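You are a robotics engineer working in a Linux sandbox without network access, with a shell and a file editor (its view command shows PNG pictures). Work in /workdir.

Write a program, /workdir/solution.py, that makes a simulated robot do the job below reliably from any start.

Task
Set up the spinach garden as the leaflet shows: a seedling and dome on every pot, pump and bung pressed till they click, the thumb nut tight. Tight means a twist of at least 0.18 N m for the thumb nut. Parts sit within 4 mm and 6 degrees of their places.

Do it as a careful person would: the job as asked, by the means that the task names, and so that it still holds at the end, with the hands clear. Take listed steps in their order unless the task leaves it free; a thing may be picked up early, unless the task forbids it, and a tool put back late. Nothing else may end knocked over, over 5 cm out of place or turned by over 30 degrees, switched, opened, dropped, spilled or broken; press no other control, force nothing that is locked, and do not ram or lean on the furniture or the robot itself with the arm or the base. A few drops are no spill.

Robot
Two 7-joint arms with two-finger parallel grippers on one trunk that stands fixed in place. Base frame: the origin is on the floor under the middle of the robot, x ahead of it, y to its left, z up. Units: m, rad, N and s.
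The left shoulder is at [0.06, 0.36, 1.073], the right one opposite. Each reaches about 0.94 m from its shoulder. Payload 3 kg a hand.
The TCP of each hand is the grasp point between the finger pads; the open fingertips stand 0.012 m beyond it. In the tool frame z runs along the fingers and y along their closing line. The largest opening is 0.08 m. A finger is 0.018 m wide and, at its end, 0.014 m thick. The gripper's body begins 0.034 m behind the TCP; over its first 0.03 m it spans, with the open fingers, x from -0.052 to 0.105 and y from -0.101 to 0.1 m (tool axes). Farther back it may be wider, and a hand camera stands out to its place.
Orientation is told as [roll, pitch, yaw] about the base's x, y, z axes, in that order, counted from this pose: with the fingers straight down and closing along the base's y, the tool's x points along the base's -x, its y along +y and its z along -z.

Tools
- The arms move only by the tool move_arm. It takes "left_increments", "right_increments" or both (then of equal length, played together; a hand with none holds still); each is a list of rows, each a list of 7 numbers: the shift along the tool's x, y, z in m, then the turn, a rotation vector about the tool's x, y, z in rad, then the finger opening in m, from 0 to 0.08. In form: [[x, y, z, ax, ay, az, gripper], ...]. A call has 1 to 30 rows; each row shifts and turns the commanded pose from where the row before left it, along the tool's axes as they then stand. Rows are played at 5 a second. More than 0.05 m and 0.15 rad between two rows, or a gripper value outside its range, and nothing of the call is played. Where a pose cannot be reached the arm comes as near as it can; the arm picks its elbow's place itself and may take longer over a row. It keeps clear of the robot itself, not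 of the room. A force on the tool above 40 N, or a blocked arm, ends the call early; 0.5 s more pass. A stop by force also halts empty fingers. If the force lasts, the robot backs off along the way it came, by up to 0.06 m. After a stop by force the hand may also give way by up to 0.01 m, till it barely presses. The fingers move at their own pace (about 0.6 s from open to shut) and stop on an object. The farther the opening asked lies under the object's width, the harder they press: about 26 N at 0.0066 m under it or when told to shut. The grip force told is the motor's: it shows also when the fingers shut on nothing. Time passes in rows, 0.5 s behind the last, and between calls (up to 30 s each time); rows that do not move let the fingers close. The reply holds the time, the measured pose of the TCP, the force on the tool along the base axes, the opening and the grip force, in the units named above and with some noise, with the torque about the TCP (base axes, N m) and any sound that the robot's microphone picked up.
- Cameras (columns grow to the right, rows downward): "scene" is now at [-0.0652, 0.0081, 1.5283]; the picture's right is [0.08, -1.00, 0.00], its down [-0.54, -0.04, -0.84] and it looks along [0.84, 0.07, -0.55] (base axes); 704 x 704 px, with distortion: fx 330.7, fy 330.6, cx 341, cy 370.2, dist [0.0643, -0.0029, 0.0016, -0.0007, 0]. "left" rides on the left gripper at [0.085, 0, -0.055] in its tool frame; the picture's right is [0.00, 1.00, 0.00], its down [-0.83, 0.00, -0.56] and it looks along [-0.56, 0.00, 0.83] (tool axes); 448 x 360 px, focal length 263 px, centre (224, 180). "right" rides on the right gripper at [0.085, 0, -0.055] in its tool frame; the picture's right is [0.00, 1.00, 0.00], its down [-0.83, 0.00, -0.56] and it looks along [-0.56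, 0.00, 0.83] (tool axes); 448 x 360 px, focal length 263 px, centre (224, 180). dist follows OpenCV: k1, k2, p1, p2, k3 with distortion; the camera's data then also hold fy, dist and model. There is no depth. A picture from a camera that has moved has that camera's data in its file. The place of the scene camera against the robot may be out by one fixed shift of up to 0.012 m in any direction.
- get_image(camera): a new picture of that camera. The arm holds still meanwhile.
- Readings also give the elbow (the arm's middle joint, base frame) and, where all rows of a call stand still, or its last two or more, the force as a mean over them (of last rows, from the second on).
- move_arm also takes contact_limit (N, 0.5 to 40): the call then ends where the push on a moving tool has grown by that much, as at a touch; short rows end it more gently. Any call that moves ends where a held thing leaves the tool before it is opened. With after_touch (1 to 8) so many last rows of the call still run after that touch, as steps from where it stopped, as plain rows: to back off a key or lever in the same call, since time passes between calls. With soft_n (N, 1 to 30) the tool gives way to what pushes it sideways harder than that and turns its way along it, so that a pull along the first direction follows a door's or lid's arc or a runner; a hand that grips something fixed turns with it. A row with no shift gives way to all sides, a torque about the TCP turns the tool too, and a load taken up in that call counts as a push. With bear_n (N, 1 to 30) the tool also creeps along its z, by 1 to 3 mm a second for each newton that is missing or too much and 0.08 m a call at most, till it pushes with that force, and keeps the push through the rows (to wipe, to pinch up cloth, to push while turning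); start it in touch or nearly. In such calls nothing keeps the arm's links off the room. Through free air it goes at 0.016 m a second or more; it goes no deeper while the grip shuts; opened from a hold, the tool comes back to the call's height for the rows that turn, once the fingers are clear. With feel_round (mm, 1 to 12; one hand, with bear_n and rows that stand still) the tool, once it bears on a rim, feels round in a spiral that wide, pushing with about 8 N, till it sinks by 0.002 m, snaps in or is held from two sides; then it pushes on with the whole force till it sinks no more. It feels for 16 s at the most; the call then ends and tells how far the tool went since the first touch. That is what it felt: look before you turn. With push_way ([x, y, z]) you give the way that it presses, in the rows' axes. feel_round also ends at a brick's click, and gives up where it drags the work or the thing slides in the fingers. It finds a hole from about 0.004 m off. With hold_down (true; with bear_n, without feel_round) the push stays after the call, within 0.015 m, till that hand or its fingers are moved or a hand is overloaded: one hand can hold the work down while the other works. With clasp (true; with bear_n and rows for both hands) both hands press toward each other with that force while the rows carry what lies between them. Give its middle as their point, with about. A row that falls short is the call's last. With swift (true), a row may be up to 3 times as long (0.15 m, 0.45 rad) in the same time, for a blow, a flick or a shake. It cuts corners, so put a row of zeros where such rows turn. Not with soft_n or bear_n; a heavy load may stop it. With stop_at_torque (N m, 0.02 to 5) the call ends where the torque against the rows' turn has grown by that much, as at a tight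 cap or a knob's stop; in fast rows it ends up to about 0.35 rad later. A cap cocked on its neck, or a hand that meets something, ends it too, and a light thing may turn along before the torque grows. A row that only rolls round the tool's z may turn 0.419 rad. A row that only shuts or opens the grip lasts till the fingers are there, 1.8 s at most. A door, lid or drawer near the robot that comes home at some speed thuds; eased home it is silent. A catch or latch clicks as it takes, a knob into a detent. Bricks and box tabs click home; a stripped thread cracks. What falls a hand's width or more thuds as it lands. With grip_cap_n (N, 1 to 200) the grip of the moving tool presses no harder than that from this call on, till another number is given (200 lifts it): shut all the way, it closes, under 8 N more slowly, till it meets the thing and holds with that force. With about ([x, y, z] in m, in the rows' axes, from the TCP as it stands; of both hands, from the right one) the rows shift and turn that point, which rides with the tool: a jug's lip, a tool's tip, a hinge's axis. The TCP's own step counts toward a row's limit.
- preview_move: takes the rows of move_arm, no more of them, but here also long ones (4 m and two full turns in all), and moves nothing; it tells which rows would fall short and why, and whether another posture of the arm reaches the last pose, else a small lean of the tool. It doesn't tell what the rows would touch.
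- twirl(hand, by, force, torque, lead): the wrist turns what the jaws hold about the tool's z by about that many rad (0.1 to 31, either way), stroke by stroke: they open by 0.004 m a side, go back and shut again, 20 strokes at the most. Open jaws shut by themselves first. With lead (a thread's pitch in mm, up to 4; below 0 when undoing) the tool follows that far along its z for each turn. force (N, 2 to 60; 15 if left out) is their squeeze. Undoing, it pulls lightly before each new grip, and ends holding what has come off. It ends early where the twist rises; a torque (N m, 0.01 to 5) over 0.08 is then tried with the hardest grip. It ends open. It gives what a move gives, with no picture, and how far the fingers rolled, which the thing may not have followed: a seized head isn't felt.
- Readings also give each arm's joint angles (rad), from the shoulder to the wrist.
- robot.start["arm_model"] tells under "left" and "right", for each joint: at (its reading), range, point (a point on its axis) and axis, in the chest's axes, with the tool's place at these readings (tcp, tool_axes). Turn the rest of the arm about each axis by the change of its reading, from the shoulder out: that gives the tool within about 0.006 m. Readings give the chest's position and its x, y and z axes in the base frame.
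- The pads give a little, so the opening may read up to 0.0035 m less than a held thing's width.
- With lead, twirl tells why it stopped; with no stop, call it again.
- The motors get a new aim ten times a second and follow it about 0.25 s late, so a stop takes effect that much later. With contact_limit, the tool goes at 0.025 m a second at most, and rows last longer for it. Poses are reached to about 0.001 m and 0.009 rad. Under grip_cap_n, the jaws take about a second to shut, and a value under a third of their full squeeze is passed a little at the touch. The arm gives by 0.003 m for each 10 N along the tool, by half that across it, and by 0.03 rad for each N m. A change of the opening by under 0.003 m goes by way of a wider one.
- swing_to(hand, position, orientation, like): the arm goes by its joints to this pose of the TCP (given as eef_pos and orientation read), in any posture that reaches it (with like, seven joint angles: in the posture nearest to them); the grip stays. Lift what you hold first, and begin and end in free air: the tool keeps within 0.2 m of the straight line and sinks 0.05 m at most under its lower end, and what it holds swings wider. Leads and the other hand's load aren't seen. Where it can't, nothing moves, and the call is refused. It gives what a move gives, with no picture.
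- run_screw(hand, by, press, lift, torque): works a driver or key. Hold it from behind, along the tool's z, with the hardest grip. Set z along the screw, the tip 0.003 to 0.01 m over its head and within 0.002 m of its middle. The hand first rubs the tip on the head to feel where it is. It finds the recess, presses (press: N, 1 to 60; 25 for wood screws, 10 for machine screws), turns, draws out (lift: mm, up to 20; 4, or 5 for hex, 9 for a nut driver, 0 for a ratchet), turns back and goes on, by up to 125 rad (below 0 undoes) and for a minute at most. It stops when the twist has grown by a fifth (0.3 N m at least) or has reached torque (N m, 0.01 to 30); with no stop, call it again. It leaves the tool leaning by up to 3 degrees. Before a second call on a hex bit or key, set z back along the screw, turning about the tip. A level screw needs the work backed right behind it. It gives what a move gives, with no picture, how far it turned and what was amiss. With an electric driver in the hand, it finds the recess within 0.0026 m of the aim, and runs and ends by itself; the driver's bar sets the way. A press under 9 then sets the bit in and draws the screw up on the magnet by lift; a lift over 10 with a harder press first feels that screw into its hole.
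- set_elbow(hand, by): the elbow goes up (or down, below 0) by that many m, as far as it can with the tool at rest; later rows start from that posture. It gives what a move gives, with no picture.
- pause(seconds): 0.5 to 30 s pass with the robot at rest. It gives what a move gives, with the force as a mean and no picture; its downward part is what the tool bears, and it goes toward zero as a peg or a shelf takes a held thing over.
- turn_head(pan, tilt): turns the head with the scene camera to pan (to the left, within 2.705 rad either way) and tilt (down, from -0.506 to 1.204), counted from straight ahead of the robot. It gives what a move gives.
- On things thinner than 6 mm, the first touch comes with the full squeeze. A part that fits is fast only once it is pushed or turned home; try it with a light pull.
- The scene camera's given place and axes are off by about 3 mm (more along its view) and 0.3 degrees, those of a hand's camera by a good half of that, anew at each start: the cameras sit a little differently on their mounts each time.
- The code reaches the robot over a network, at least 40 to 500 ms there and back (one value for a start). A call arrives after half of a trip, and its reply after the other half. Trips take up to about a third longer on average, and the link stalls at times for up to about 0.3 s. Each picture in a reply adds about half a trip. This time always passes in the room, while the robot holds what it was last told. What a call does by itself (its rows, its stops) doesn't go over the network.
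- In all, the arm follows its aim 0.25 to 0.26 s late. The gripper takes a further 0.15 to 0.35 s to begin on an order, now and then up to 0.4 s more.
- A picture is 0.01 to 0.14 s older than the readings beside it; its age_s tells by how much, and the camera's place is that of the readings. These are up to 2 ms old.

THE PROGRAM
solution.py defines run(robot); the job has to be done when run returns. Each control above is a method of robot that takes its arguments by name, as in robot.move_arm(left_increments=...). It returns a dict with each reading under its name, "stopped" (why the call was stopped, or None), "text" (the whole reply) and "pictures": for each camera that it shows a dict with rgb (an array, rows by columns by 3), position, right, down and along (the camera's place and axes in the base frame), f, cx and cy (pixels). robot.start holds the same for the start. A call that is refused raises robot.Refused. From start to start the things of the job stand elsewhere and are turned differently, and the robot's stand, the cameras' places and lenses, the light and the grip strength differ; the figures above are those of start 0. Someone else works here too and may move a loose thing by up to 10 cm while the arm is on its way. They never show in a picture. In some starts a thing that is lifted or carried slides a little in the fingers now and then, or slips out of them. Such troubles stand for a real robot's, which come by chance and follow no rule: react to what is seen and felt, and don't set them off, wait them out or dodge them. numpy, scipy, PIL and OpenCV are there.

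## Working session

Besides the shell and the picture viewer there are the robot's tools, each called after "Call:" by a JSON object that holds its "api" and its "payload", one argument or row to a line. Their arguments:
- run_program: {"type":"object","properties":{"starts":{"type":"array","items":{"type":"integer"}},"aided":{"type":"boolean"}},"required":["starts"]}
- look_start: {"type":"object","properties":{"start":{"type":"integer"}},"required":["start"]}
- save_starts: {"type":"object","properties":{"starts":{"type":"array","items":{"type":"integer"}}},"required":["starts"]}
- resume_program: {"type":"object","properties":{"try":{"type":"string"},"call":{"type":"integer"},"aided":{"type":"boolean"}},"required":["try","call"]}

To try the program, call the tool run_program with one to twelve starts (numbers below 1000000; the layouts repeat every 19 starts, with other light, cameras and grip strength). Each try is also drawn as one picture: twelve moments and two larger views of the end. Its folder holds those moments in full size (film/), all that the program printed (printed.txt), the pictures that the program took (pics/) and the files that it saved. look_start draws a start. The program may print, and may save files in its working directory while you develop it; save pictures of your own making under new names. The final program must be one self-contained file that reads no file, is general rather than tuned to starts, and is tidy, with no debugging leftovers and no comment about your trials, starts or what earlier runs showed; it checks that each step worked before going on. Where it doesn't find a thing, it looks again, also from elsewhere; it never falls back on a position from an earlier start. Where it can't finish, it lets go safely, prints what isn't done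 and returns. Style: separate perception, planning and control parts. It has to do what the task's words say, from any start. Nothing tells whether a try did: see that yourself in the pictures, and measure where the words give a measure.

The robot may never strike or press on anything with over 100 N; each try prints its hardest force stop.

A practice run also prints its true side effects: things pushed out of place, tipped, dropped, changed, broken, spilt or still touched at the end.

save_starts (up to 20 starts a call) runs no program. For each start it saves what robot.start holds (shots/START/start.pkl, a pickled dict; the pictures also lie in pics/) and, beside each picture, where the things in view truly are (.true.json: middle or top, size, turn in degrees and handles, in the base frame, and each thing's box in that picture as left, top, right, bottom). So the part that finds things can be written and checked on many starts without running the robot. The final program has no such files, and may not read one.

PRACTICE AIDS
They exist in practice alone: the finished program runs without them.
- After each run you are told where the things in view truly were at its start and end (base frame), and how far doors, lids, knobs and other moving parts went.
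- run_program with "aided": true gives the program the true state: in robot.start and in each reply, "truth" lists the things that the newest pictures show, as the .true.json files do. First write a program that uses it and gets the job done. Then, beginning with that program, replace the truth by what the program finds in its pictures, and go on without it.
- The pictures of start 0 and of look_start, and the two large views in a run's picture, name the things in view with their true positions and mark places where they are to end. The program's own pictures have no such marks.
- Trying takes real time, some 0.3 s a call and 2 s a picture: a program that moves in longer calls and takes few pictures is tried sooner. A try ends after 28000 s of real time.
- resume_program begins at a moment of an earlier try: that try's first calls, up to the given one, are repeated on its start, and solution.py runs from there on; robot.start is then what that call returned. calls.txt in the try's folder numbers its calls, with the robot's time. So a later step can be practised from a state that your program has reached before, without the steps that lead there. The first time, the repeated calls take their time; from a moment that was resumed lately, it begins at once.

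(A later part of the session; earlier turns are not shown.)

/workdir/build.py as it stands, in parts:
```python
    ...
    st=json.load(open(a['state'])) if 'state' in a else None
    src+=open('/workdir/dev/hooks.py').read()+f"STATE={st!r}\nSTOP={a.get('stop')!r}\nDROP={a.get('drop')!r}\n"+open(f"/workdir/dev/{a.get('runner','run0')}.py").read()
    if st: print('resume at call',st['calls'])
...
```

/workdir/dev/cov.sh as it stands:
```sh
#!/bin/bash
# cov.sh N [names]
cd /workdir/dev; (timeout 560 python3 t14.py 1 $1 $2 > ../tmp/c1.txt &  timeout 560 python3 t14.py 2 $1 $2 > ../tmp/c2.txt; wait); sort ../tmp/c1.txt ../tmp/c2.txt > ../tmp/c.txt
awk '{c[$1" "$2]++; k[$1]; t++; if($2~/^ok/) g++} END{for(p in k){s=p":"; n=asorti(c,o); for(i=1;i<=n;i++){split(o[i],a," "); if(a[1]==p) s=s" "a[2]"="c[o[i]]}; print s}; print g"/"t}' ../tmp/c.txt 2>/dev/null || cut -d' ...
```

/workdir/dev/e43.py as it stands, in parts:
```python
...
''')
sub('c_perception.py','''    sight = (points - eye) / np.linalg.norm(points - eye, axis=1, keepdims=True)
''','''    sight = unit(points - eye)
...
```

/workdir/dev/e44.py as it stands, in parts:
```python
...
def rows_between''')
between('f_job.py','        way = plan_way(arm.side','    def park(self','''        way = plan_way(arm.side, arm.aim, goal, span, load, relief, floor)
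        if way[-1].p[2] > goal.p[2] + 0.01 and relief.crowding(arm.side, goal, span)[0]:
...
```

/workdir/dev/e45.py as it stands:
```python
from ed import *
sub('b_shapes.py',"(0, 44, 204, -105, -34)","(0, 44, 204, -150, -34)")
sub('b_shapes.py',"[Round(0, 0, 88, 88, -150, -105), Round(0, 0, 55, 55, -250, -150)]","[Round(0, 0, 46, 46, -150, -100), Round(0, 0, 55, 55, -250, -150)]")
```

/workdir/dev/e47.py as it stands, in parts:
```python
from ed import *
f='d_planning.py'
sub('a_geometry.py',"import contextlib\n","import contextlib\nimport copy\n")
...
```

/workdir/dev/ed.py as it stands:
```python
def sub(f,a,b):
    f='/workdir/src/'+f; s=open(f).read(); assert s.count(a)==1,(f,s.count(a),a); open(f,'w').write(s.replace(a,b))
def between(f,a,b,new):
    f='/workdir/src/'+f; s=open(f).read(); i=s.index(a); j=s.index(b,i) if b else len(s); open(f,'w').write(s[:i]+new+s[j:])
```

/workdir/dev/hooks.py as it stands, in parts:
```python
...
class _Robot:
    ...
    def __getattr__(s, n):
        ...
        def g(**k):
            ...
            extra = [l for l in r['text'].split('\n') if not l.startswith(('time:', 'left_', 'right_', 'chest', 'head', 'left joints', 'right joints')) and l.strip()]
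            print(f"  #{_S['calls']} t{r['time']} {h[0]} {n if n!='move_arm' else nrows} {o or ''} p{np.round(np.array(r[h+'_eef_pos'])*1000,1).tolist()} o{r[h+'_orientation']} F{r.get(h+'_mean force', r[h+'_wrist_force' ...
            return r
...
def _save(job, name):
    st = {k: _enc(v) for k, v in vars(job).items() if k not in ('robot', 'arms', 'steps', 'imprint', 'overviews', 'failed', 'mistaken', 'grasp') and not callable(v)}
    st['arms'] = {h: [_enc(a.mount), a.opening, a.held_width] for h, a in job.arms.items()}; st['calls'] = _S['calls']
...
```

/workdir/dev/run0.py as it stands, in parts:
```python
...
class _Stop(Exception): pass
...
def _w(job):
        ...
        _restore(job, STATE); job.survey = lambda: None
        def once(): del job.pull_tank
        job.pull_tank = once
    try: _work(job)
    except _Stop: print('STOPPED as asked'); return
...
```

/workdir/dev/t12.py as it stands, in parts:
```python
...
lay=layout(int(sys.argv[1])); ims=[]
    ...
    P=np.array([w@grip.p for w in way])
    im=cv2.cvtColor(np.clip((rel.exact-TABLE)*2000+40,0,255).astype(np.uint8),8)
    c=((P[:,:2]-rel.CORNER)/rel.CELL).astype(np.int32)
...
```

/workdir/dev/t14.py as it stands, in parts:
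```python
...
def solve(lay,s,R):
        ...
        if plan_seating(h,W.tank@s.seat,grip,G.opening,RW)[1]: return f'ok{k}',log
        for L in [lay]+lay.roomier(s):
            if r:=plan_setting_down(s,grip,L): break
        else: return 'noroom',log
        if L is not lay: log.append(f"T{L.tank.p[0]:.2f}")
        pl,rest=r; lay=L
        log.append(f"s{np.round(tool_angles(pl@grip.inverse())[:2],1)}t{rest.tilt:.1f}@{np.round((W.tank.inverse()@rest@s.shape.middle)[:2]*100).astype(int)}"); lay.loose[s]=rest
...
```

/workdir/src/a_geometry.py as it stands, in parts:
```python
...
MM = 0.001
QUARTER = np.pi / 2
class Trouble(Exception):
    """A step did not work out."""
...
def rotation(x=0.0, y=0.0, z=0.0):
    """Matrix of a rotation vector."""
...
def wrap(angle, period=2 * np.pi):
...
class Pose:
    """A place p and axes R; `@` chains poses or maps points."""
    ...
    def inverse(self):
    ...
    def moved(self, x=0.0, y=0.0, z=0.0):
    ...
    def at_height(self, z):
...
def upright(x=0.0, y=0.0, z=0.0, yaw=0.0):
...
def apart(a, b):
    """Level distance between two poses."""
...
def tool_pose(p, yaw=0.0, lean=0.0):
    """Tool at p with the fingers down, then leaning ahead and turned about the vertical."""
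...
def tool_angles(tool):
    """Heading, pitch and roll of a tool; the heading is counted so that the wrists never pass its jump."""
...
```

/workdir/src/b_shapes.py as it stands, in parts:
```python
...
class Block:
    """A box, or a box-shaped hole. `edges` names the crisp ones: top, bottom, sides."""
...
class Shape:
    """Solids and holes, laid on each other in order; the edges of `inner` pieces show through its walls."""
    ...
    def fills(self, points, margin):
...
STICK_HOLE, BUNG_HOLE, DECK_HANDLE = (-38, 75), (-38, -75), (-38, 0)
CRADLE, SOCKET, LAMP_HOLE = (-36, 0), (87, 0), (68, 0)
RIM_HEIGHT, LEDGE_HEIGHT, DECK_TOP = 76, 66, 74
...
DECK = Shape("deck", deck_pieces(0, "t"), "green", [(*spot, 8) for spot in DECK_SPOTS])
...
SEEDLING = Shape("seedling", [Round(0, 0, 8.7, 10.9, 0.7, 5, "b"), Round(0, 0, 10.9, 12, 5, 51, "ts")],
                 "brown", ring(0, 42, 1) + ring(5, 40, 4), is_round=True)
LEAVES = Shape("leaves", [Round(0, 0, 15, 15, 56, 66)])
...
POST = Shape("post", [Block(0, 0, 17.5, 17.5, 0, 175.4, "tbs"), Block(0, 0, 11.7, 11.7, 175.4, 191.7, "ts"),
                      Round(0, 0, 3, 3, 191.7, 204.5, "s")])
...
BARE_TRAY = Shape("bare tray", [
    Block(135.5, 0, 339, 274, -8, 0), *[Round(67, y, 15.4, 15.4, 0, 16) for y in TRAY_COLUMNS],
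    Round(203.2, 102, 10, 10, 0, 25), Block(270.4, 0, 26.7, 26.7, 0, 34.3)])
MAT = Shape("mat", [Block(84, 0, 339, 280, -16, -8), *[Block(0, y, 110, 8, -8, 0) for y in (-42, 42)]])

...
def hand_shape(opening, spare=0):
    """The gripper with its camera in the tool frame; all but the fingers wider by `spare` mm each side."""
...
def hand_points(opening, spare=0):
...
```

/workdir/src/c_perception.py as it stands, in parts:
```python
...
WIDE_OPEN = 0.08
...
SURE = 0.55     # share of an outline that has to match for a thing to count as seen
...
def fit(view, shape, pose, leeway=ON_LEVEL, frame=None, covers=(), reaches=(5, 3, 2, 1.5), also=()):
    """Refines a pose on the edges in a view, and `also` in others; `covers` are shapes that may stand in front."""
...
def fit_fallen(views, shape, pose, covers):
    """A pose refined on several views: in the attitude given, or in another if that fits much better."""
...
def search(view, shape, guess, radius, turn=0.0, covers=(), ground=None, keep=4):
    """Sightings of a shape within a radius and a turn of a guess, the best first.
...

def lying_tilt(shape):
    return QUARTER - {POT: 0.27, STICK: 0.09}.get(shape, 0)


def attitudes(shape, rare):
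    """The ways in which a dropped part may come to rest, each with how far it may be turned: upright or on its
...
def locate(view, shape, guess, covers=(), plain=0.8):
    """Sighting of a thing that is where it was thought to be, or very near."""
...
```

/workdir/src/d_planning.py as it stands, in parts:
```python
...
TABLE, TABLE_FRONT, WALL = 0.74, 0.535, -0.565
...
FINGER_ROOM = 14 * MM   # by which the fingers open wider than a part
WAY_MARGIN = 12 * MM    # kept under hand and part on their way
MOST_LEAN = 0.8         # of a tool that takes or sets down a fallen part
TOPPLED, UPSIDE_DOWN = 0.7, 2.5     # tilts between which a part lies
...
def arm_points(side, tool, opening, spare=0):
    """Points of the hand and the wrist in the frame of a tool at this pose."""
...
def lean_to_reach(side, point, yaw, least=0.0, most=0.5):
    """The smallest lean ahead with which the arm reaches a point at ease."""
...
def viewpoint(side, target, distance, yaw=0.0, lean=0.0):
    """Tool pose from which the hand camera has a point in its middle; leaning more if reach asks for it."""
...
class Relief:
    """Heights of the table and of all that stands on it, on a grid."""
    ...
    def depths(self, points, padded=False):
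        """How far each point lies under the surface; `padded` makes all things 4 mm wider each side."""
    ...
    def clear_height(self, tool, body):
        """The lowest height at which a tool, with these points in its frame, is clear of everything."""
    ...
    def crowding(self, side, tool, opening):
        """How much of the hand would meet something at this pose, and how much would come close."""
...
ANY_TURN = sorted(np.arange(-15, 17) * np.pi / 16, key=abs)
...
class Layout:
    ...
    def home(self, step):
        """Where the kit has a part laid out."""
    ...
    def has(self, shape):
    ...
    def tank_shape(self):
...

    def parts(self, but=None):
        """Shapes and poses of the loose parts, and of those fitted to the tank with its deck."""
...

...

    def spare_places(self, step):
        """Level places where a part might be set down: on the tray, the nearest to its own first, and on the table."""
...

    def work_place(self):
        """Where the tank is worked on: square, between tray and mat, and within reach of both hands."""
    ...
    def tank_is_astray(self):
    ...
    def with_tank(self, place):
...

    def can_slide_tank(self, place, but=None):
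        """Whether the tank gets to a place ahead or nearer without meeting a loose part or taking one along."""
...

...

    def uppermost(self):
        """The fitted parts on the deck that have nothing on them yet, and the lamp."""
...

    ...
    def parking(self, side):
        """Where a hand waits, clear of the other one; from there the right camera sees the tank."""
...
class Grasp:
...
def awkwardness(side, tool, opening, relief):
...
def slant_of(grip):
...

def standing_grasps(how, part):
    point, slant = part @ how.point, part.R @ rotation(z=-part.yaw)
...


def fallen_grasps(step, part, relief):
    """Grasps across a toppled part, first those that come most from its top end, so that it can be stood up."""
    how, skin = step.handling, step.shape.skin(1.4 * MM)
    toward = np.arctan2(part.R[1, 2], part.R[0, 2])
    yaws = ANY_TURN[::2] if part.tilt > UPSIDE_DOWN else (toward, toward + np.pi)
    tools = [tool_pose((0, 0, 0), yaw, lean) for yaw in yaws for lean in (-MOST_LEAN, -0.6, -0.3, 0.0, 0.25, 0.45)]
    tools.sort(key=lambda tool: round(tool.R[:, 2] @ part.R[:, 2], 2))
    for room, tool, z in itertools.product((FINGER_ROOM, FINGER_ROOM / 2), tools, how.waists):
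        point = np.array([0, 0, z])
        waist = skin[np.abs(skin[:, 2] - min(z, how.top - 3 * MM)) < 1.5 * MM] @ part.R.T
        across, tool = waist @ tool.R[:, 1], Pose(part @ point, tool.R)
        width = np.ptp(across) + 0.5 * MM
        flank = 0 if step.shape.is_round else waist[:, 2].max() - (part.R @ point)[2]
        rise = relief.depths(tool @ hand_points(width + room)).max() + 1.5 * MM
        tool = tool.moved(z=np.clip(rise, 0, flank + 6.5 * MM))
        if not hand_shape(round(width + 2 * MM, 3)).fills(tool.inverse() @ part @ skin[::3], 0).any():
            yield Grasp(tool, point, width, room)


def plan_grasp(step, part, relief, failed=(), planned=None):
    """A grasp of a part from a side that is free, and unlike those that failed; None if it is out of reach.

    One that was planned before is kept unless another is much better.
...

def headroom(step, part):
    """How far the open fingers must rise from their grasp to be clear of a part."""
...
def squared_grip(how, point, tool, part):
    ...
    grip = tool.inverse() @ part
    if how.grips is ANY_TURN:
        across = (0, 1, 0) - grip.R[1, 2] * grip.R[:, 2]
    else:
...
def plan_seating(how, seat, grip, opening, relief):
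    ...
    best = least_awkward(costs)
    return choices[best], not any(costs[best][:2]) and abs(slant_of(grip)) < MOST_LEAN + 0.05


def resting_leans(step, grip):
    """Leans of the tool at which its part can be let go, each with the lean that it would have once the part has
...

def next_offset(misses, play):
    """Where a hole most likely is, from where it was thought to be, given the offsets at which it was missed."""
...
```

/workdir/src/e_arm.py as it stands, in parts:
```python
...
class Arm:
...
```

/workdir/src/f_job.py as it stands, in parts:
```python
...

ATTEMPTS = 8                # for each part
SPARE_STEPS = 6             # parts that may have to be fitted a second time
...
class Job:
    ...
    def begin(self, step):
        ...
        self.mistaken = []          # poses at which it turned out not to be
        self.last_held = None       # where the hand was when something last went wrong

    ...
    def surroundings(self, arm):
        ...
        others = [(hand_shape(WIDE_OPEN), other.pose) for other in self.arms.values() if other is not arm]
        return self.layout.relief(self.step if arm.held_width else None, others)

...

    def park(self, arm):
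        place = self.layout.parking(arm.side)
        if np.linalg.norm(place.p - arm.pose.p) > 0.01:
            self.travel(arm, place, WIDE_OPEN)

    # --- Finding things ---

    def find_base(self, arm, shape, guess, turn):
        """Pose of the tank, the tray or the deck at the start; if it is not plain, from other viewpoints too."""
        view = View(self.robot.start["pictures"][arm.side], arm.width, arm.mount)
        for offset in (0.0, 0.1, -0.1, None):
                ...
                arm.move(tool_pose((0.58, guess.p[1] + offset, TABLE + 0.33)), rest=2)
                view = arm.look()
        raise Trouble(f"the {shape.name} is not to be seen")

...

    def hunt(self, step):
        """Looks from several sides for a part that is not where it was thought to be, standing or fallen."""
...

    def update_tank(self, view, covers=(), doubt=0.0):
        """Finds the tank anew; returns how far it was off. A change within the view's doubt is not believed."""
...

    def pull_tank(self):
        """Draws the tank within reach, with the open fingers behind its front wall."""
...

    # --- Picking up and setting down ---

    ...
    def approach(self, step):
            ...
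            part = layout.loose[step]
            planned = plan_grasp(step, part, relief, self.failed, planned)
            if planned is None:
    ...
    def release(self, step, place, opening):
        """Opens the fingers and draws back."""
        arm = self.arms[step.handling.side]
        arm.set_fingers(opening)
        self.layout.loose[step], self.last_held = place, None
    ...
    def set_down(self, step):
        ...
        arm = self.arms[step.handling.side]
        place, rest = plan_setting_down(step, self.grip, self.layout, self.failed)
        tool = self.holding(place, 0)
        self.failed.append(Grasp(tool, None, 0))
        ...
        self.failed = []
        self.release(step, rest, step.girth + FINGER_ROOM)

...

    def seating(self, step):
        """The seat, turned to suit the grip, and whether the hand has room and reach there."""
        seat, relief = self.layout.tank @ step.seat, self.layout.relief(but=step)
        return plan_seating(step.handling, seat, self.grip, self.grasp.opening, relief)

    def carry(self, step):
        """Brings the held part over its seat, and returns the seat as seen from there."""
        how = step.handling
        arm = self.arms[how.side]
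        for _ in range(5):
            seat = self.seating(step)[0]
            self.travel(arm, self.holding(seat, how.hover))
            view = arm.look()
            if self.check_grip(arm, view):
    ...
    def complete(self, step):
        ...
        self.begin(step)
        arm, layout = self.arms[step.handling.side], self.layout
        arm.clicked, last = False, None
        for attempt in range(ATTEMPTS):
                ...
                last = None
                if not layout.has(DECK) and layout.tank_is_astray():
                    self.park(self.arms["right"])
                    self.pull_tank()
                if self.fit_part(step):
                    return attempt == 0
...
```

View /workdir/tmp/a.png

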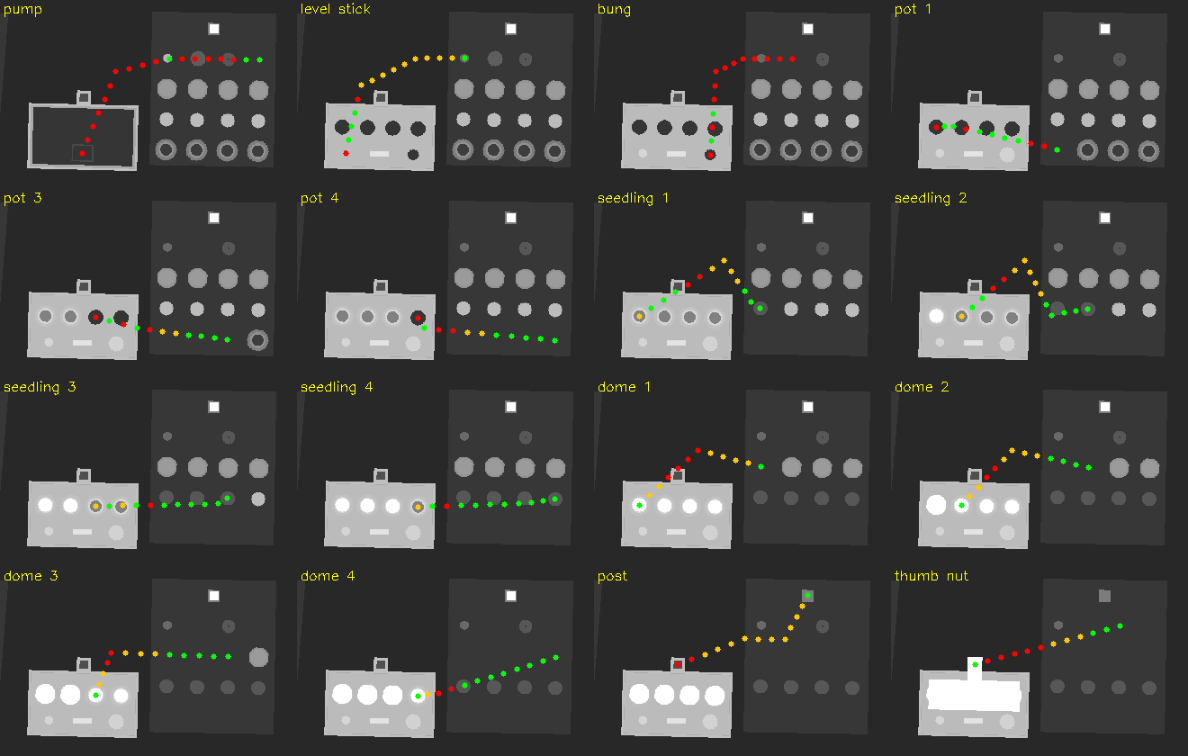

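```bash
cd /workdir/dev; sed -i 's/^    im=cv2.cvtColor/    if os.environ.get("V"): print(step.name,np.round((P[:,2]-TABLE)*1000).astype(int).tolist())\n    im=cv2.cvtColor/' t12.py; V=1 python3 t12.py 0
```

```text
pump [24, 36, 124, 124, 124, 124, 93, 93, 93, 93, 93, 93, 93, 93, 93, 93, 93, 93]
deck [31, 31, 88, 88, 88, 88, 88, 88, 88, 88, 88, 88]
level stick [45, 45, 45, 45, 45, 45, 45, 45, 45, 45, 88, 88, 88, 88, 88]
bung [129, 129, 96, 96, 96, 96, 96, 96, 96, 96, 96, 96, 96, 96]
pot 1 [30, 88, 88, 88, 88, 88, 88, 88, 88, 88, 88]
pot 2 [23, 30, 30, 49, 88, 88, 88, 88, 88, 88, 88]
pot 3 [30, 30, 30, 30, 49, 56, 88, 88, 88, 88, 88]
pot 4 [30, 30, 30, 30, 30, 49, 49, 88, 88, 88, 88]
seedling 1 [38, 38, 38, 44, 44, 44, 44, 87, 87, 87, 94, 98, 98]
seedling 2 [38, 38, 38, 38, 38, 38, 38, 38, 38, 44, 87, 87, 94, 98, 98]
seedling 3 [38, 38, 38, 38, 38, 38, 88, 98, 98, 98, 98]
seedling 4 [38, 38, 38, 38, 38, 38, 38, 38, 88, 98, 98]
dome 1 [33, 49, 49, 49, 49, 88, 88, 88, 95, 123, 123, 123]
dome 2 [33, 33, 33, 33, 49, 49, 49, 60, 88, 95, 123, 123, 123]
dome 3 [33, 33, 33, 33, 33, 60, 60, 60, 88, 95, 123, 123, 123]
dome 4 [33, 33, 33, 36, 36, 36, 36, 39, 89, 123, 123, 123]
post [54, 54, 54, 54, 54, 54, 54, 54, 54, 54, 54, 88, 88]
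lamp [25, 25, 25, 25, 25, 46, 87, 241, 241, 241, 241, 243, 243]
thumb nut [22, 22, 22, 43, 61, 65, 191, 191, 207, 237, 243, 243, 243]
```

```bash
cd /workdir/dev; cat > e48.py <<'E'
from ed import *
import re
f='d_planning.py'
between(f,"    def parts(self, but=None):","    def spare_places",'''    def parts(self, *but):
        """Shapes and poses of the loose parts, and of those fitted to the tank with its deck."""
        placed = {**self.loose, **{step: self.tank @ step.seat for step in self.fitted if step.shape is not DECK}}
        return [(step.shape, pose) for step, pose in placed.items() if step not in but]

    def things(self, *but):
        return self.parts(*but) + [(self.tank_shape(), self.tank), (BARE_TRAY, self.tray)]

    def relief(self, *but, others=()):
        leaves = [(LEAVES, pose) for shape, pose in self.parts(*but) if shape is SEEDLING]
        return Relief([*self.things(*but), *leaves, (MAT, self.mat), *others])

''')
between(f,"    def can_slide_tank","    def uppermost",'''    def can_slide_tank(self, place, *but):
        """Whether the tank gets to a place without meeting a loose part or taking one along."""
        points = np.vstack([self.tray.p] + [pose @ step.shape.hull for step, pose in self.loose.items() if step not in but])
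        return not any(TANK_BULK.fills(Pose(p, self.tank.R).inverse() @ points, 2 * MM).any()
                       for p in np.linspace(self.tank.p, place.p, 12))

    def roomier(self, *but):
        """Layouts in which the tank has been slid out of the way, ahead or nearer."""
        places = [self.work_place() @ upright(x) for x in (0.19, -0.06)]
        return [self.with_tank(place) for place in places if apart(place, self.tank) > 0.03 and self.can_slide_tank(place, *but)]

    def tank_hold(self, goal):
        """Where the left TCP enters and where it bears to slide the tank to a place, in the tank's frame; and its lean."""
        if self.has(DECK):
            entry = bearing = (DECK_HANDLE[0], 0, DECK_TOP + 20)
        elif goal.p[0] > self.tank.p[0]:
            entry, bearing = (-100, 0, 68), (-83, 0, 68)
        else:
            entry, bearing = (-40, 0, 68), (-54, 0, 68)
        entry, bearing = np.array([entry, bearing]) * MM
        return entry, bearing, max(lean_to_reach("left", tank @ entry, tank.yaw) for tank in (self.tank, goal))

''')
sub('b_shapes.py',"MAT = Shape(",'TANK_BULK = Shape("room that the tank takes", [Block(0, 0, 144, 242, -10, 250), Block(*SOCKET, 30.2, 30.2, -10, 250)])\nMAT = Shape(')
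between(f,"def fallen_grasps","def plan_grasp",'''def fallen_grasps(step, part, relief):
    """Grasps of a toppled part: across it, first those that come most from its top end, so that it can be stood up;
    then end to end."""
    how, shape, skin = step.handling, step.shape, step.shape.skin(1.4 * MM)
    toward, lies = np.arctan2(part.R[1, 2], part.R[0, 2]), part.tilt < UPSIDE_DOWN
    yaws = (toward, toward + np.pi) if lies else ANY_TURN[::2]
    tools = [tool_pose((0, 0, 0), yaw, lean) for yaw in yaws for lean in (-MOST_LEAN, -0.6, -0.3, 0.0, 0.25, 0.45)]
    tools.sort(key=lambda tool: round(tool.R[:, 2] @ part.R[:, 2], 2))
    holds = [(tool.R, z, np.abs(skin[:, 2] - min(z, how.top - 3 * MM)) < 1.5 * MM) for tool in tools for z in how.waists]
    if lies and shape not in (SEEDLING, POST):
        holds += [(rotation(z=QUARTER) @ tool.R, shape.middle[2], slice(None)) for tool in tools]
    for room, (axes, z, between) in itertools.product((FINGER_ROOM, FINGER_ROOM / 2), holds):
        point = np.array([0, 0, z])
        tool, waist = Pose(part @ point, axes), (skin[between] - point) @ part.R.T
        width, flank = np.ptp(waist @ axes[:, 1]) + 0.5 * MM, 0 if shape.is_round else np.abs(waist[:, 2]).max()
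        rise = relief.depths(tool @ hand_points(width + room)).max() + 1.5 * MM
        tool = tool.moved(z=np.clip(rise, 0, flank + 6.5 * MM))
        if not hand_shape(round(width + 2 * MM, 3)).fills(tool.inverse() @ part @ skin[::3], 0).any():
            yield Grasp(tool, point, width, room)


''')
sub(f,"def headroom(step, part):",'''def plan_clearing(step, layout, failed):
    """A place for the tank where it is less in the way of taking a part; None if moving it would not help."""
    def obstruction(one):
        relief = one.relief(step)
        grasp = plan_grasp(step, one.loose[step], relief, failed)
        return relief.crowding(step.handling.side, grasp.tool, grasp.opening)[0] if grasp else np.inf

    now = obstruction(layout) if step.handling.side == "right" else 0
    return next((other.tank for other in layout.roomier() if now and obstruction(other) < now / 2), None)


def headroom(step, part):''')
sub(f,'''    if how.grips is ANY_TURN:
        across''','''    if is_endwise(grip):
        across = np.sign(grip.R[1, 2]) * grip.R[:, 2]
    elif how.grips is ANY_TURN:
        across''')
sub(f,"def standing_grasps",'''def is_endwise(grip):
    return abs(grip.R[1, 2]) > 0.7


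def standing_grasps''')
sub(f,"not any(costs[best][:2]) and abs(slant_of(grip)) < MOST_LEAN + 0.05","not any(costs[best][:2]) and -grip.R[2, 2] > np.cos(MOST_LEAN + 0.05)")
between(f,"def resting_leans","def next_offset",'''def resting_leans(step, grasp, grip):
    """Leans of the tool at which its part can be let go, each with the lean that it would have once the part has
    settled: standing if that can be done, else lying, else as it was taken."""
    how, slant = step.handling, slant_of(grip)
    ways = [(-slant, how.wobble)] * (how.wobble is not None) + [(np.copysign(lying_tilt(step.shape), slant) - slant, 0.4)]
    ways = ways * (not is_endwise(grip)) + [(-tool_angles(grasp.tool)[1], 0)]
    return [(lean, settled) for settled, wobble in ways
            for lean in dict.fromkeys(settled - np.clip(settled, -play, play) for play in (0, wobble / 2, wobble))
            if abs(lean) < MOST_LEAN + 0.05]


def plan_setting_down(step, grasp, grip, layout, failed=()):
    """Where a held part can be set down so that it gets a better grip from there: the layout that has room for it,
    and its pose as it touches down and once it has settled."""
    how, shape = step.handling, step.shape
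    if how.side == "left":
        return layout, layout.home(step), layout.home(step)

    def on(spot, yaw, lean):
        R = tool_pose((0, 0, 0), yaw, lean).R @ grip.R
        return Pose(spot.p - R @ shape.middle, R).at_height(spot.p[2] - (shape.hull @ R[2]).min())

    def is_free(hold):
        return hold is not None and not any(awkwardness(how.side, hold.tool, hold.opening + 2 * MM, relief)[:2])

    choices = [(one, one.relief(step)) for one in [layout, *layout.roomier(step)]]
    yaws = sorted(np.arange(-4, 9) * np.pi / 8, key=lambda yaw: abs(yaw - QUARTER))
    for settled, leans in itertools.groupby(resting_leans(step, grasp, grip), key=lambda pair: pair[1]):
        for (one, relief), (lean, _), spot, yaw in itertools.product(choices, leans, layout.spare_places(step), yaws):
            place, rest = on(spot, yaw, lean), on(spot, yaw, settled)
            letting_go = Grasp(place @ grip.inverse(), None, max(step.girth, grasp.width))
            if (relief.depths(rest @ shape.hull, padded=True).max() < MM and is_free(letting_go)
                    and not any(map(letting_go.is_like, failed))):
                lies = TOPPLED < rest.tilt < UPSIDE_DOWN
                if is_free(next(fallen_grasps(step, rest, relief), None) if lies else plan_grasp(step, rest, relief)):
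                    return one, place, rest
    raise Trouble("there is no room to set it down")


''')
for g in ('d_planning.py','f_job.py'):
    p='/workdir/src/'+g; s=open(p).read()
    s=re.sub(r'\.(parts|things|relief)\(but=([a-z_.]+)\)',r'.\1(\2)',s); open(p,'w').write(s)
f='f_job.py'
sub(f,"ATTEMPTS = 8 ","ATTEMPTS = 10")
sub(f,"self.layout.relief(self.step if arm.held_width else None, others)","self.layout.relief(self.step if arm.held_width else None, others=others)")
between(f,"    def park(self, arm):","    # --- Finding things",'''    def park(self, arm):
        """Takes a hand out of the other one's way; a part in it is kept low."""
        place, opening = self.layout.parking(arm.side), WIDE_OPEN
        if arm.held_width:
            body = np.vstack([arm_points(arm.side, place, self.grasp.opening, 8), self.grip @ self.step.shape.hull])
            place, opening = place.at_height(self.surroundings(arm).clear_height(place, body) + WAY_MARGIN), None
        if np.linalg.norm(place.p - arm.pose.p) > 0.01:
            self.travel(arm, place, opening)

''')
between(f,"    def pull_tank(self):","    # --- Picking up",'''    def move_tank(self, goal):
        """Slides the tank to a place: by the deck's handle, or else with the open fingers against its front wall."""
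        arm, layout = self.arms["left"], self.layout

        def tool(tank, point, lift=0.0):
            return tool_pose(tank @ point, tank.yaw, lean).moved(z=lift)

        self.park(self.arms["right"])
        for _ in range(4):
            entry, bearing, lean = layout.tank_hold(goal)
            self.travel(arm, tool(layout.tank, entry, 0.057), WIDE_OPEN)
            if self.update_tank(arm.look()) < 0.005:
                break
        start = layout.tank
        way = [upright(*(start.p + share * (goal.p - start.p)), start.yaw + turn * wrap(goal.yaw - start.yaw))
               for share, turn in ((0, 0), (0.5, 0.8), (1, 1))]
        arm.move(tool(start, entry, 0.027))
        try:
            if arm.descend((tool(start, entry).p[2], 0.004)):
                raise Trouble("the fingers met something over the tank")
            if layout.has(DECK):
                arm.set_fingers(0.0)
            arm.move(*[tool(tank, bearing) for tank in way], tool(goal, entry), step=0.012)
            layout.tank = goal
        finally:
            arm.set_fingers(WIDE_OPEN)
            arm.rise(arm.aim.p[2] + 0.057, step=0.03)
        self.travel(arm, viewpoint("left", goal @ (0, 0, RIM_HEIGHT * MM), 0.24))
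        self.update_tank(arm.look())
        self.park(arm)

    def fetch_tank(self):
        if self.layout.tank_is_astray():
            self.move_tank(self.layout.work_place())

''')
between(f,"        relief, covers, planned = layout.relief(step)","            planned = plan_grasp(step, part",'''        planned = None
        for _ in range(7):
            if place := plan_clearing(step, layout, self.failed):
                self.move_tank(place)
            part, relief = layout.loose[step], layout.relief(step)
''')
sub(f,'''            view = arm.look()
            seen = locate(view, step.shape, part, covers)''','''            view, covers = arm.look(), layout.things(step, *self.lost)
            seen = locate(view, step.shape, part, covers)''')
sub(f,"        self.last_held = None       #","        self.lost = set()           # other loose parts that were not seen in their places then\n        self.last_held = None       #")
between(f,"    def hunt(self, step):","    def update_tank",'''    def follow_neighbours(self, view, step):
        """Finds the loose parts anew that a falling one has pushed aside."""
        layout = self.layout
        for other, pose in layout.loose.items():
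            covers = layout.things(step, other, *self.lost)
            seen = fit(view, other.shape, pose, covers=covers)
            if other is step or seen.in_view < 0.5 or seen.match > 0.45:
                continue
            found = search(view, other.shape, pose, 0.05, 0 if other.shape.is_round else 0.6, covers)
            found = [sighting for sighting in found if sighting.merit > 0.65 and is_vacant(other.shape, sighting.pose, covers)]
            if found:
                layout.loose[other] = found[0].pose
            else:
                self.lost.add(other)

    def hunt(self, step):
        """Looks from several sides for a part that is not where it was thought to be, standing or fallen."""
        arm, layout, shape = self.arms[step.handling.side], self.layout, step.shape
        last = layout.loose[step]
        self.mistaken += [last] * bool(self.overviews)

        def credible(pose):
            x, y, _ = middle = pose @ shape.middle
            return (x > TABLE_FRONT and y > WALL and is_vacant(shape, pose, covers)
                    and all(np.linalg.norm(middle - other @ shape.middle) > 5 * MM for other in self.mistaken))

        spots = [(last.p + (self.last_held or last).p) / 2, layout.tank.p, layout.home(step).p]
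        views, poses = [], []
        for spot, yaw in itertools.product(spots, (0.0, QUARTER, -1.2)):
            view = self.overview(arm, spot, yaw)
            if view is None:
                continue
            views.insert(0, view)
            self.follow_neighbours(view, step)
            ground, covers = layout.relief(step, *self.lost), layout.things(step, *self.lost)
            for attitude, turn in attitudes(shape, False) + attitudes(shape, True) * (len(views) > 1):
                guess = Pose(spot, rotation(z=layout.home(step).yaw) @ attitude).at_height(TABLE + 0.02)
                found = search(view, shape, guess, 0.18, turn, covers, ground)
                found = [sighting for sighting in found if sighting.match > 0.3 and credible(sighting.pose)]
                poses += [sighting.pose for sighting in found]
                if found and found[0].merit > 0.8:
                    break
            found = sorted((fit_fallen(views, shape, pose, covers) for pose in poses), key=lambda sighting: -sighting.merit)
            found = [sighting for sighting in found[:10] if credible(sighting.pose)]
            poses = [sighting.pose for sighting in found]
            if found and found[0].merit > (0.85, 0.7, SURE)[min(len(views), 3) - 1]:
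                layout.loose[step], self.overviews = poses[0], views
                return
        raise Trouble("it is nowhere to be seen")

''')
sub('c_perception.py',"def lying_tilt(shape):",'''def is_vacant(shape, pose, things):
    """Whether no other part of its kind is known to be where a part is seen."""
    return all(np.linalg.norm(pose @ shape.middle - other @ shape.middle) > 20 * MM for kind, other in things if kind is shape)


def lying_tilt(shape):''')
sub(f,'''        place, rest = plan_setting_down(step, self.grip, self.layout, self.failed)
''','''        layout, place, rest = plan_setting_down(step, self.grasp, self.grip, self.layout, self.failed)
        if layout is not self.layout:
            self.move_tank(layout.tank)
''')
sub(f,"self.release(step, rest, step.girth + FINGER_ROOM)","self.release(step, rest, max(step.girth, self.grasp.width) + FINGER_ROOM)")
between(f,"    def seating(self, step):","    def carry",'''    def seating(self, step):
        """The seat, turned to suit the grip, and whether the hand has room and reach there once the tank is at hand."""
        layout = self.layout
        if step.handling.side == "right" and layout.tank_is_astray():
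            layout = layout.with_tank(layout.work_place())
        return plan_seating(step.handling, layout.tank @ step.seat, self.grip, self.grasp.opening, layout.relief(step))

''')
sub(f,'''        for _ in range(5):
            seat = self.seating(step)[0]''','''        for _ in range(5):
            if how.side == "right":
                self.fetch_tank()
            seat = self.seating(step)[0]''')
sub(f,'''        arm = self.arms[how.side]
        self.take_hold(step)
''','''        arm = self.arms[how.side]
        if how.side == "left":
            self.fetch_tank()
        self.take_hold(step)
''')
sub(f,'''                if not layout.has(DECK) and layout.tank_is_astray():
                    self.park(self.arms["right"])
                    self.pull_tank()
''','')
sub(f,"        arm, layout = self.arms[step.handling.side], self.layout\n        arm.clicked, last","        arm = self.arms[step.handling.side]\n        arm.clicked, last")
sub(f,"        self.pull_tank()\n","        self.fetch_tank()\n")
E
python3 e48.py; sed -i -E 's/\.(parts|things|relief)\(but=([a-z_.]+)\)/.\1(\2)/g' t8.py t12.py t14.py; python3 - <<'E'
s=open('t14.py').read()
i=s.index("        for L in [lay]+lay.roomier(s):"); j=s.index("        if L is not lay")
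s=s[:i]+'''        try: L,pl,rest=plan_setting_down(s,G,grip,lay)
        except Trouble: return 'noroom',log
'''+s[j:]
s=s.replace("pl,rest=r; lay=L","lay=L")
open('t14.py','w').write(s)
s=open('run0.py').read()
s=s.replace('''        def once(): del job.pull_tank
        job.pull_tank = once
''','')
open('run0.py','w').write(s)
s=open('hooks.py').read()
s=s.replace("'mistaken', 'grasp')","'mistaken', 'grasp', 'lost')").replace(''' ey{r[h+'_elbow'][1]:.2f}"''',''' ey{r[h+'_elbow'][1]:.2f} q{np.round(r[h+'_joint angles'][4:],1).tolist()}"''')
open('hooks.py','w').write(s)
E
python3 t8.py 2>/dev/null | grep -v '\[\]$'; ./cov.sh 200; grep -vE ' ok' ../tmp/c.txt | cut -c1-130 | sed 's/  */ /g' | head -90
```

```text
bung: noroom=4 ok0=8 ok1=3 ok2=3 parts=2
nut: loop=3 ok0=7 ok1=3 parts=2 tank=5
seedling: inside=6 ok0=20 ok1=3 ok2=42 parts=6 tank=2 unreachable=1
pump: noroom=1 ok0=31 ok1=9 ok2=32 ok3=1 parts=6
pot: loop=4 ok0=63 ok1=12 ok2=1
dome: ok0=46 ok1=31 ok2=1 tank=2
stick: noroom=1 ok0=4 ok1=14 parts=1
post: ok1=20
354/400
bung noroom 11 0 down [ 243. -218. 18.] -1.8 g[2.4 0.6]z14 3s
bung noroom 18 0 down [156. -84. 10.] 0.6 T0.58 g[2.2 0.6]z14 3s
bung noroom 2 0 down [157. -55. 10.] 0.5 g[2.9 0.3]z14 2s
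bung noroom 5 0 down [ 165. -129. 10.] -2.6 g[2. 0.3]z14 2s
bung parts 2 0 down [ 103. -129. 10.] -1.4 T0.58 g[2. 0.3]z14 6mm 2s
bung parts 5 0 up [ 193. -262. 18.] 0.0 g[-1.2 0. ]z22 3mm 1s
dome tank 18 0 lying [105. 45. 19.] -2.0 T0.58 g[2.7 0.3]z25 14mm 1s
dome tank 2 0 lying [164. 53. 19.] 1.9 T0.58 g[ 0.4 -0.5]z25 29mm 1s
nut loop 18 0 down [ 119. -182. 16.] -1.3 T0.83 g[0.6 0. ]z10 s[1.6 0. ]t3.1@[ 16 -32] g[0. 0.]z10 s[1.6 0. ]t3.1@[ 16 -32] g[0.
nut loop 2 0 down [ -46. -158. 16.] -0.5 T0.83 g[0. 0.]z10 s[1.6 0. ]t3.1@[ 17 -32] g[0. 0.]z10 s[1.6 0. ]t3.1@[ 17 -32] g[0. 0.
nut loop 9 0 down [ 152. -297. 16.] -2.4 g[0. 0.]z10 s[1.6 0. ]t3.1@[ 19 -32] g[0. 0.]z10 s[1.6 0. ]t3.1@[ 19 -32] g[0. 0.]z10 s
nut parts 11 0 down [174. 2. 8.] -1.8 T0.57 g[ 1.4 -0.4]z10 52mm 2s
nut parts 2 0 down [212. -82. 8.] -2.6 g[ 1. -0.4]z10 66mm 1s
nut tank 1 0 up [131. -19. 8.] 0.0 T0.58 g[-0.9 0. ]z17 55mm 0s
nut tank 10 0 up [ 129. -165. 16.] 0.0 T0.83 g[0.8 0. ]z17 7mm 0s
nut tank 18 0 up [ 95. -91. 8.] 0.0 T0.58 g[2.4 0. ]z17 53mm 0s
nut tank 6 0 up [ 147. -152. 16.] 0.0 T0.59 g[-0.4 0. ]z17 23mm 1s
nut tank 9 0 up [193. -76. 8.] 0.0 g[ 0.7 -0.3]z17 74mm 0s
pot loop 12 3 down [ -30. -237. 30.] -1.8 g[2.4 0.6]z12 T0.84 s[2.4 0.6]t3.1@[ -2 -18] g[2.2 0.8]z12 s[2.4 0.8]t3.1@[ -2 -18] g[
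pot loop 4 2 down [ -6. -319. 31.] 2.5 g[0. 0.3]z12 s[0.8 0.3]t3.1@[ -2 -32] g[0. 0.3]z12 s[0.8 0.3]t3.1@[ -2 -32] g[0. 0.3]
pot loop 6 2 down [ -10. -168. 30.] -2.9 g[2. 0.]z12 s[0.8 0. ]t3.1@[ -1 -32] g[0. 0.3]z12 s[0.8 0.3]t3.1@[ -1 -32] g[0. 0.3]z
pot loop 6 3 down [ -5. -170. 30.] 2.6 g[2. 0.]z12 s[0.8 0. ]t3.1@[ 0 -39] g[ 1. -0.4]z12 s[ 0.8 -0.4]t3.1@[ 19 -38] g[ 0.6 -
pump noroom 17 0 lying [ 188. -345. 28.] 2.6 g[-2.1 0.8]z22 1s
pump parts 0 0 lying [ 225. -326. 23.] 2.2 g[3.7 0.8]z22 55mm 1s
pump parts 12 0 lying [ 149. -214. 23.] 1.1 g[1.1 0.3]z15 24mm 1s
pump parts 13 0 lying [ 257. -185. 28.] -0.8 g[4. 0.8]z22 107mm 1s
pump parts 3 0 lying [ 210. -192. 23.] 0.6 g[2.2 0.8]z22 22mm 1s
pump parts 7 0 lying [ 138. -156. 28.] 2.6 g[2.6 0.3]z15 6mm 1s
pump parts 8 0 lying [ 207. -191. 23.] -2.7 g[3.6 0.3]z25 136mm 1s
seedling inside 12 2 lying [ 44. -47. 86.] 1.0 g[1. 0.3]z30 3mm 0s
seedling inside 13 0 lying [ 52. -32. 86.] -1.9 g[-1.9 0.6]z14 5mm 0s
seedling inside 16 0 lying [51. 49. 86.] -1.7 g[1.5 0. ]z46 6mm 0s
seedling inside 18 1 lying [ 41. -107. 86.] 1.0 g[1. 0.6]z14 5mm 0s
seedling inside 3 0 lying [51. 70. 86.] -2.1 g[ 1.1 -0.2]z14 8mm 0s
seedling inside 4 2 lying [-17. 24. 86.] -1.0 g[-1. 0.]z14 13mm 0s
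seedling parts 12 2 lying [ 39. -219. 20.] 0.1 T0.84 g[0.1 0. ]z46 10mm 0s
seedling parts 16 2 lying [ 70. -156. 20.] -0.8 g[2.3 0. ]z46 9mm 1s
seedling parts 17 3 lying [ 46. -264. 20.] 1.1 g[1.1 0. ]z14 9mm 1s
seedling parts 18 3 lying [ 59. -305. 20.] -1.5 g[-1.5 0. ]z14 38mm 1s
seedling parts 7 3 lying [ 59. -229. 20.] 1.8 g[1.8 0. ]z30 9mm 1s
seedling parts 8 3 lying [ 66. -296. 20.] 1.7 g[1.7 0. ]z30 6mm 1s
seedling tank 0 0 lying [131. -41. 12.] -2.0 T0.58 g[-2. 0.6]z30 21mm 0s
seedling tank 8 1 lying [ 85. -121. 12.] -2.2 T0.58 g[1. 0.3]z14 23mm 0s
seedling unreachable 11 0 lying [184. 38. 12.] 1.5 0s
stick noroom 8 0 lying [154. 48. 7.] 2.5 T0.58 g[ 0.9 -0.4]z32 1s
stick parts 16 0 lying [222. -51. 7.] 1.6 g[3.2 0.6]z32 16mm 0s
```

```bash
cd /workdir/dev; cat > e49.py <<'E'
from ed import *
f='d_planning.py'
between(f,"def resting_leans","def plan_setting_down",'''def ways_to_rest(step, grasp, grip):
    """Standing, lying, tipped over, or as it was taken: for each way the tool's lean that has its part so,
    and the leans from which the part would settle into it."""
    how, slant = step.handling, slant_of(grip)
    lying = np.copysign(lying_tilt(step.shape), slant) - slant
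    ways = [(-slant, how.wobble)] * (how.wobble is not None) + [(lying, 0.3), (lying, 0.8)]
    for settled, wobble in ways * (not is_endwise(grip)) + [(-tool_angles(grasp.tool)[1], 0)]:
        leans = dict.fromkeys(settled - np.clip(settled, -play, play) for play in np.linspace(0, wobble, 4))
        yield settled, [lean for lean in leans if abs(lean) < MOST_LEAN + 0.05]


''')
sub(f,'''    for settled, leans in itertools.groupby(resting_leans(step, grasp, grip), key=lambda pair: pair[1]):
        for (one, relief), (lean, _), spot, yaw''','''    for settled, leans in ways_to_rest(step, grasp, grip):
        for (one, relief), lean, spot, yaw''')
E
python3 e49.py; ./cov.sh 40 "pot,bung,thumb nut"; grep down ../tmp/c.txt | cut -c1-200| sed 's/  */ /g'; cd ..; python3 build.py dev
```

```text
bung: ok0=8 ok2=6 parts=2
pot: ok0=52 ok1=12
78/80
bung ok2 12 0 down [127. -95. 10.] -2.5 T0.59 g[2.2 0.3]z14 T0.84 s[ 2. -0.5]t1.6@[-1 0] g[2. 0.8]z22 s[ 1.6 -0.6]t0.0@[-1 0] g[-0. 0.]z22 2s
bung ok2 13 0 down [ 28. -51. 84.] -2.3 g[2.9 0.3]z14 T0.84 s[ 2. -0.5]t1.6@[-1 0] g[2. 0.8]z22 s[ 1.6 -0.6]t0.0@[-1 0] g[0.6 0. ]z22 2s
bung ok2 15 0 down [137. -23. 10.] 1.9 T0.57 g[2.4 0.6]z14 T0.82 s[ 2. -0.4]t1.6@[-1 0] g[2. 0.8]z22 s[ 1.6 -0.6]t0.0@[-1 0] g[2. 0.]z22 3s
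bung ok2 4 0 down [-21. -58. 84.] 2.6 g[2.4 0.8]z14 T0.83 s[ 1.6 -0.5]t1.6@[-1 0] g[1.6 0.8]z22 s[ 1.6 -0.6]t0.0@[-1 0] g[1.3 0. ]z22 2s
bung ok2 6 0 down [ 120. -112. 10.] 2.5 T0.59 g[1.2 0.3]z14 T0.84 s[ 2. -0.5]t1.6@[-1 0] g[2. 0.8]z22 s[ 1.6 -0.6]t0.0@[-1 0] g[0.2 0. ]z22 4s
bung parts 13 0 down [ 179. -219. 18.] 2.6 g[2.7 0. ]z14 25mm 3s
bung parts 4 0 down [ 141. -168. 18.] 1.2 g[ 2.9 -0.2]z14 43mm 3s
2006 lines
```

Call:
{"api": "run_program", "payload": {
  "starts": [111,112],
  "aided": true
}}

```text
start 111: the program ran to its end; ended at 774 s after 420 calls; force stops 0; side effects: none; picture: runs/036_start111/film.png
truly, at the start (base frame, m): garden tank middle [0.865, 0.03, 0.778], turned -94.0 degrees; planting deck middle [0.667, 0.366, 0.77], turned -100.0 degrees; net pot middle [0.618, -0.177, 0.77], turned -92.0 degrees; spinach seedling middle [0.685, -0.179, 0.781], turned -92.0 degrees; seedling dome middle [0.753, -0.181, 0.773], turned -92.0 degrees; net pot middle [0.616, -0.245, 0.77], turned -92.0 degrees; spinach seedling middle [0.683, -0.247, 0.781], turned -92.0 degrees; seedling dome middle [0.751, -0.249, 0.773], turned -92.0 degrees; net pot middle [0.614, -0.312, 0.77], turned -92.0 degrees; spinach seedling middle [0.681, -0.315, 0.781], turned -92.0 degrees; seedling dome middle [0.749, -0.317, 0.773], turned -92.0 degrees; net pot middle [0.612, -0.38, 0.77], turned -92.0 degrees; spinach seedling middle [0.679, -0.383, 0.781], turned -92.0 degrees; seedling dome middle [0.747, -0.385, 0.773], turned -92.0 degrees; level stick middle [0.821, -0.183, 0.781], turned -92.0 degrees; lamp post middle [0.885, -0.287, 0.85], turned -92.0 degrees
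truly, at the end (base frame, m): garden tank middle [0.663, 0.013, 0.778], turned -93.0 degrees; planting deck middle [0.648, 0.013, 0.82], turned -93.0 degrees; net pot middle [0.672, 0.097, 0.804], turned -93.0 degrees; spinach seedling middle [0.672, 0.098, 0.819], turned -93.0 degrees; seedling dome middle [0.672, 0.097, 0.842], turned -93.0 degrees; net pot middle [0.669, 0.041, 0.804], turned -93.0 degrees; spinach seedling middle [0.669, 0.042, 0.819], turned -93.0 degrees; seedling dome middle [0.669, 0.042, 0.842], turned -93.0 degrees; net pot middle [0.666, -0.016, 0.804], turned -92.0 degrees; spinach seedling middle [0.666, -0.015, 0.819], turned -92.0 degrees; seedling dome middle [0.666, -0.016, 0.842], turned -92.0 degrees; net pot middle [0.664, -0.071, 0.804], turned -93.0 degrees; spinach seedling middle [0.664, -0.07, 0.819], turned -93.0 degrees; seedling dome middle [0.664, -0.071, 0.842], turned -99.0 degrees; level stick middle [0.614, 0.09, 0.797], turned -93.0 degrees; lamp post middle [0.733, 0.009, 0.868], turned -93.0 degrees
3.8 -0.6  0. ] m0.87 v1.00
seen thumb nut [-3.8 -0.6  0. ] 0.0 0.87 1.0
    fit lamp: [665.   14.6 939.4] y-5.0 t1.6 d[ 0.6  1.4 -0.3] m0.97 v0.85
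seen lamp [-1.   1.5 -2. ] 1.6 0.97 0.85
  #420 t773.5 r 18  p[673.5, -262.0, 1029.6] o[0.001, 0.0, 1.575] F[-0.24, -0.22, 0.02] M[0.03, 0.03, 0.04] w80.3/0.1 ey-0.33 q[0.0, 1.0, -1.4] 
ALL DONE
The garden is set up.
====================================================================================================================================================================================================================================================================================================================================================================================================================================================================================================================================================================================================================================================================================================================================================================================================================================================================================================================================================================================================================================================================================================================================================================================================================================================================================================================================================================================================================================================================================================================================================================================================================================================================================================================================================================================================================================================================================================================================================================================================================================================================================================================================================================================
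tight 0.0 0.26 #405; ALL DONE #420

start 112: the program ran to its end; ended at 748 s after 386 calls; force stops 0; side effects: none; picture: runs/036_start112/film.png
truly, at the start (base frame, m): garden tank middle [0.865, 0.038, 0.778], turned -95.0 degrees; planting deck middle [0.691, 0.334, 0.77], turned -88.0 degrees; net pot middle [0.605, -0.19, 0.77], turned -84.0 degrees; spinach seedling middle [0.672, -0.183, 0.781], turned -84.0 degrees; seedling dome middle [0.739, -0.175, 0.773], turned -84.0 degrees; net pot middle [0.613, -0.258, 0.77], turned -84.0 degrees; spinach seedling middle [0.679, -0.25, 0.781], turned -84.0 degrees; seedling dome middle [0.747, -0.242, 0.773], turned -84.0 degrees; net pot middle [0.62, -0.325, 0.77], turned -84.0 degrees; spinach seedling middle [0.687, -0.318, 0.781], turned -84.0 degrees; seedling dome middle [0.754, -0.31, 0.773], turned -84.0 degrees; net pot middle [0.628, -0.393, 0.77], turned -84.0 degrees; spinach seedling middle [0.695, -0.385, 0.781], turned -84.0 degrees; seedling dome middle [0.762, -0.378, 0.773], turned -84.0 degrees; level stick middle [0.807, -0.167, 0.781], turned -84.0 degrees; lamp post middle [0.885, -0.261, 0.85], turned -84.0 degrees
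truly, at the end (base frame, m): garden tank middle [0.668, 0.009, 0.778], turned -88.0 degrees; planting deck middle [0.652, 0.008, 0.82], turned -88.0 degrees; net pot middle [0.668, 0.093, 0.804], turned -88.0 degrees; spinach seedling middle [0.668, 0.093, 0.819], turned -89.0 degrees; seedling dome middle [0.667, 0.092, 0.842], turned -88.0 degrees; net pot middle [0.67, 0.037, 0.804], turned -88.0 degrees; spinach seedling middle [0.671, 0.038, 0.819], turned -88.0 degrees; seedling dome middle [0.67, 0.038, 0.842], turned -88.0 degrees; net pot middle [0.673, -0.019, 0.804], turned -88.0 degrees; spinach seedling middle [0.673, -0.019, 0.819], turned -85.0 degrees; seedling dome middle [0.673, -0.019, 0.842], turned -88.0 degrees; net pot middle [0.675, -0.075, 0.804], turned -88.0 degrees; spinach seedling middle [0.675, -0.074, 0.819], turned -88.0 degrees; seedling dome middle [0.674, -0.074, 0.842], turned -88.0 degrees; level stick middle [0.612, 0.081, 0.797], turned -87.0 degrees; lamp post middle [0.738, 0.011, 0.868], turned -88.0 degrees
.4 -0.7  0. ] m0.81 v1.00
seen thumb nut [-3.4 -0.7  0. ] 0.0 0.81 1.0
    fit lamp: [669.1  11.2 939.9] y-0.4 t1.4 d[-1.2  2.1  0.2] m0.82 v0.86
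seen lamp [-2.7  2.1 -1.5] 1.4 0.82 0.86
  #386 t748.3 r 18  p[677.6, -272.0, 1031.2] o[0.0, -0.004, 1.571] F[0.14, -0.14, 0.03] M[-0.02, 0.04, 0.02] w79.8/0.1 ey-0.33 q[0.0, 1.1, -1.5] 
ALL DONE
The garden is set up.
====================================================================================================================================================================================================================================================================================================================================================================================================================================================================================================================================================================================================================================================================================================================================================================================================================================================================================================================================================================================================================================================================================================================================================================================================================================================================================================================================================================================================================================================================================================================================================================================================================================================================================================================================================================================================================================================================================================================================================================================================================================================================================================================================================================================
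tight 0.0 0.24 #371; ALL DONE #386
```

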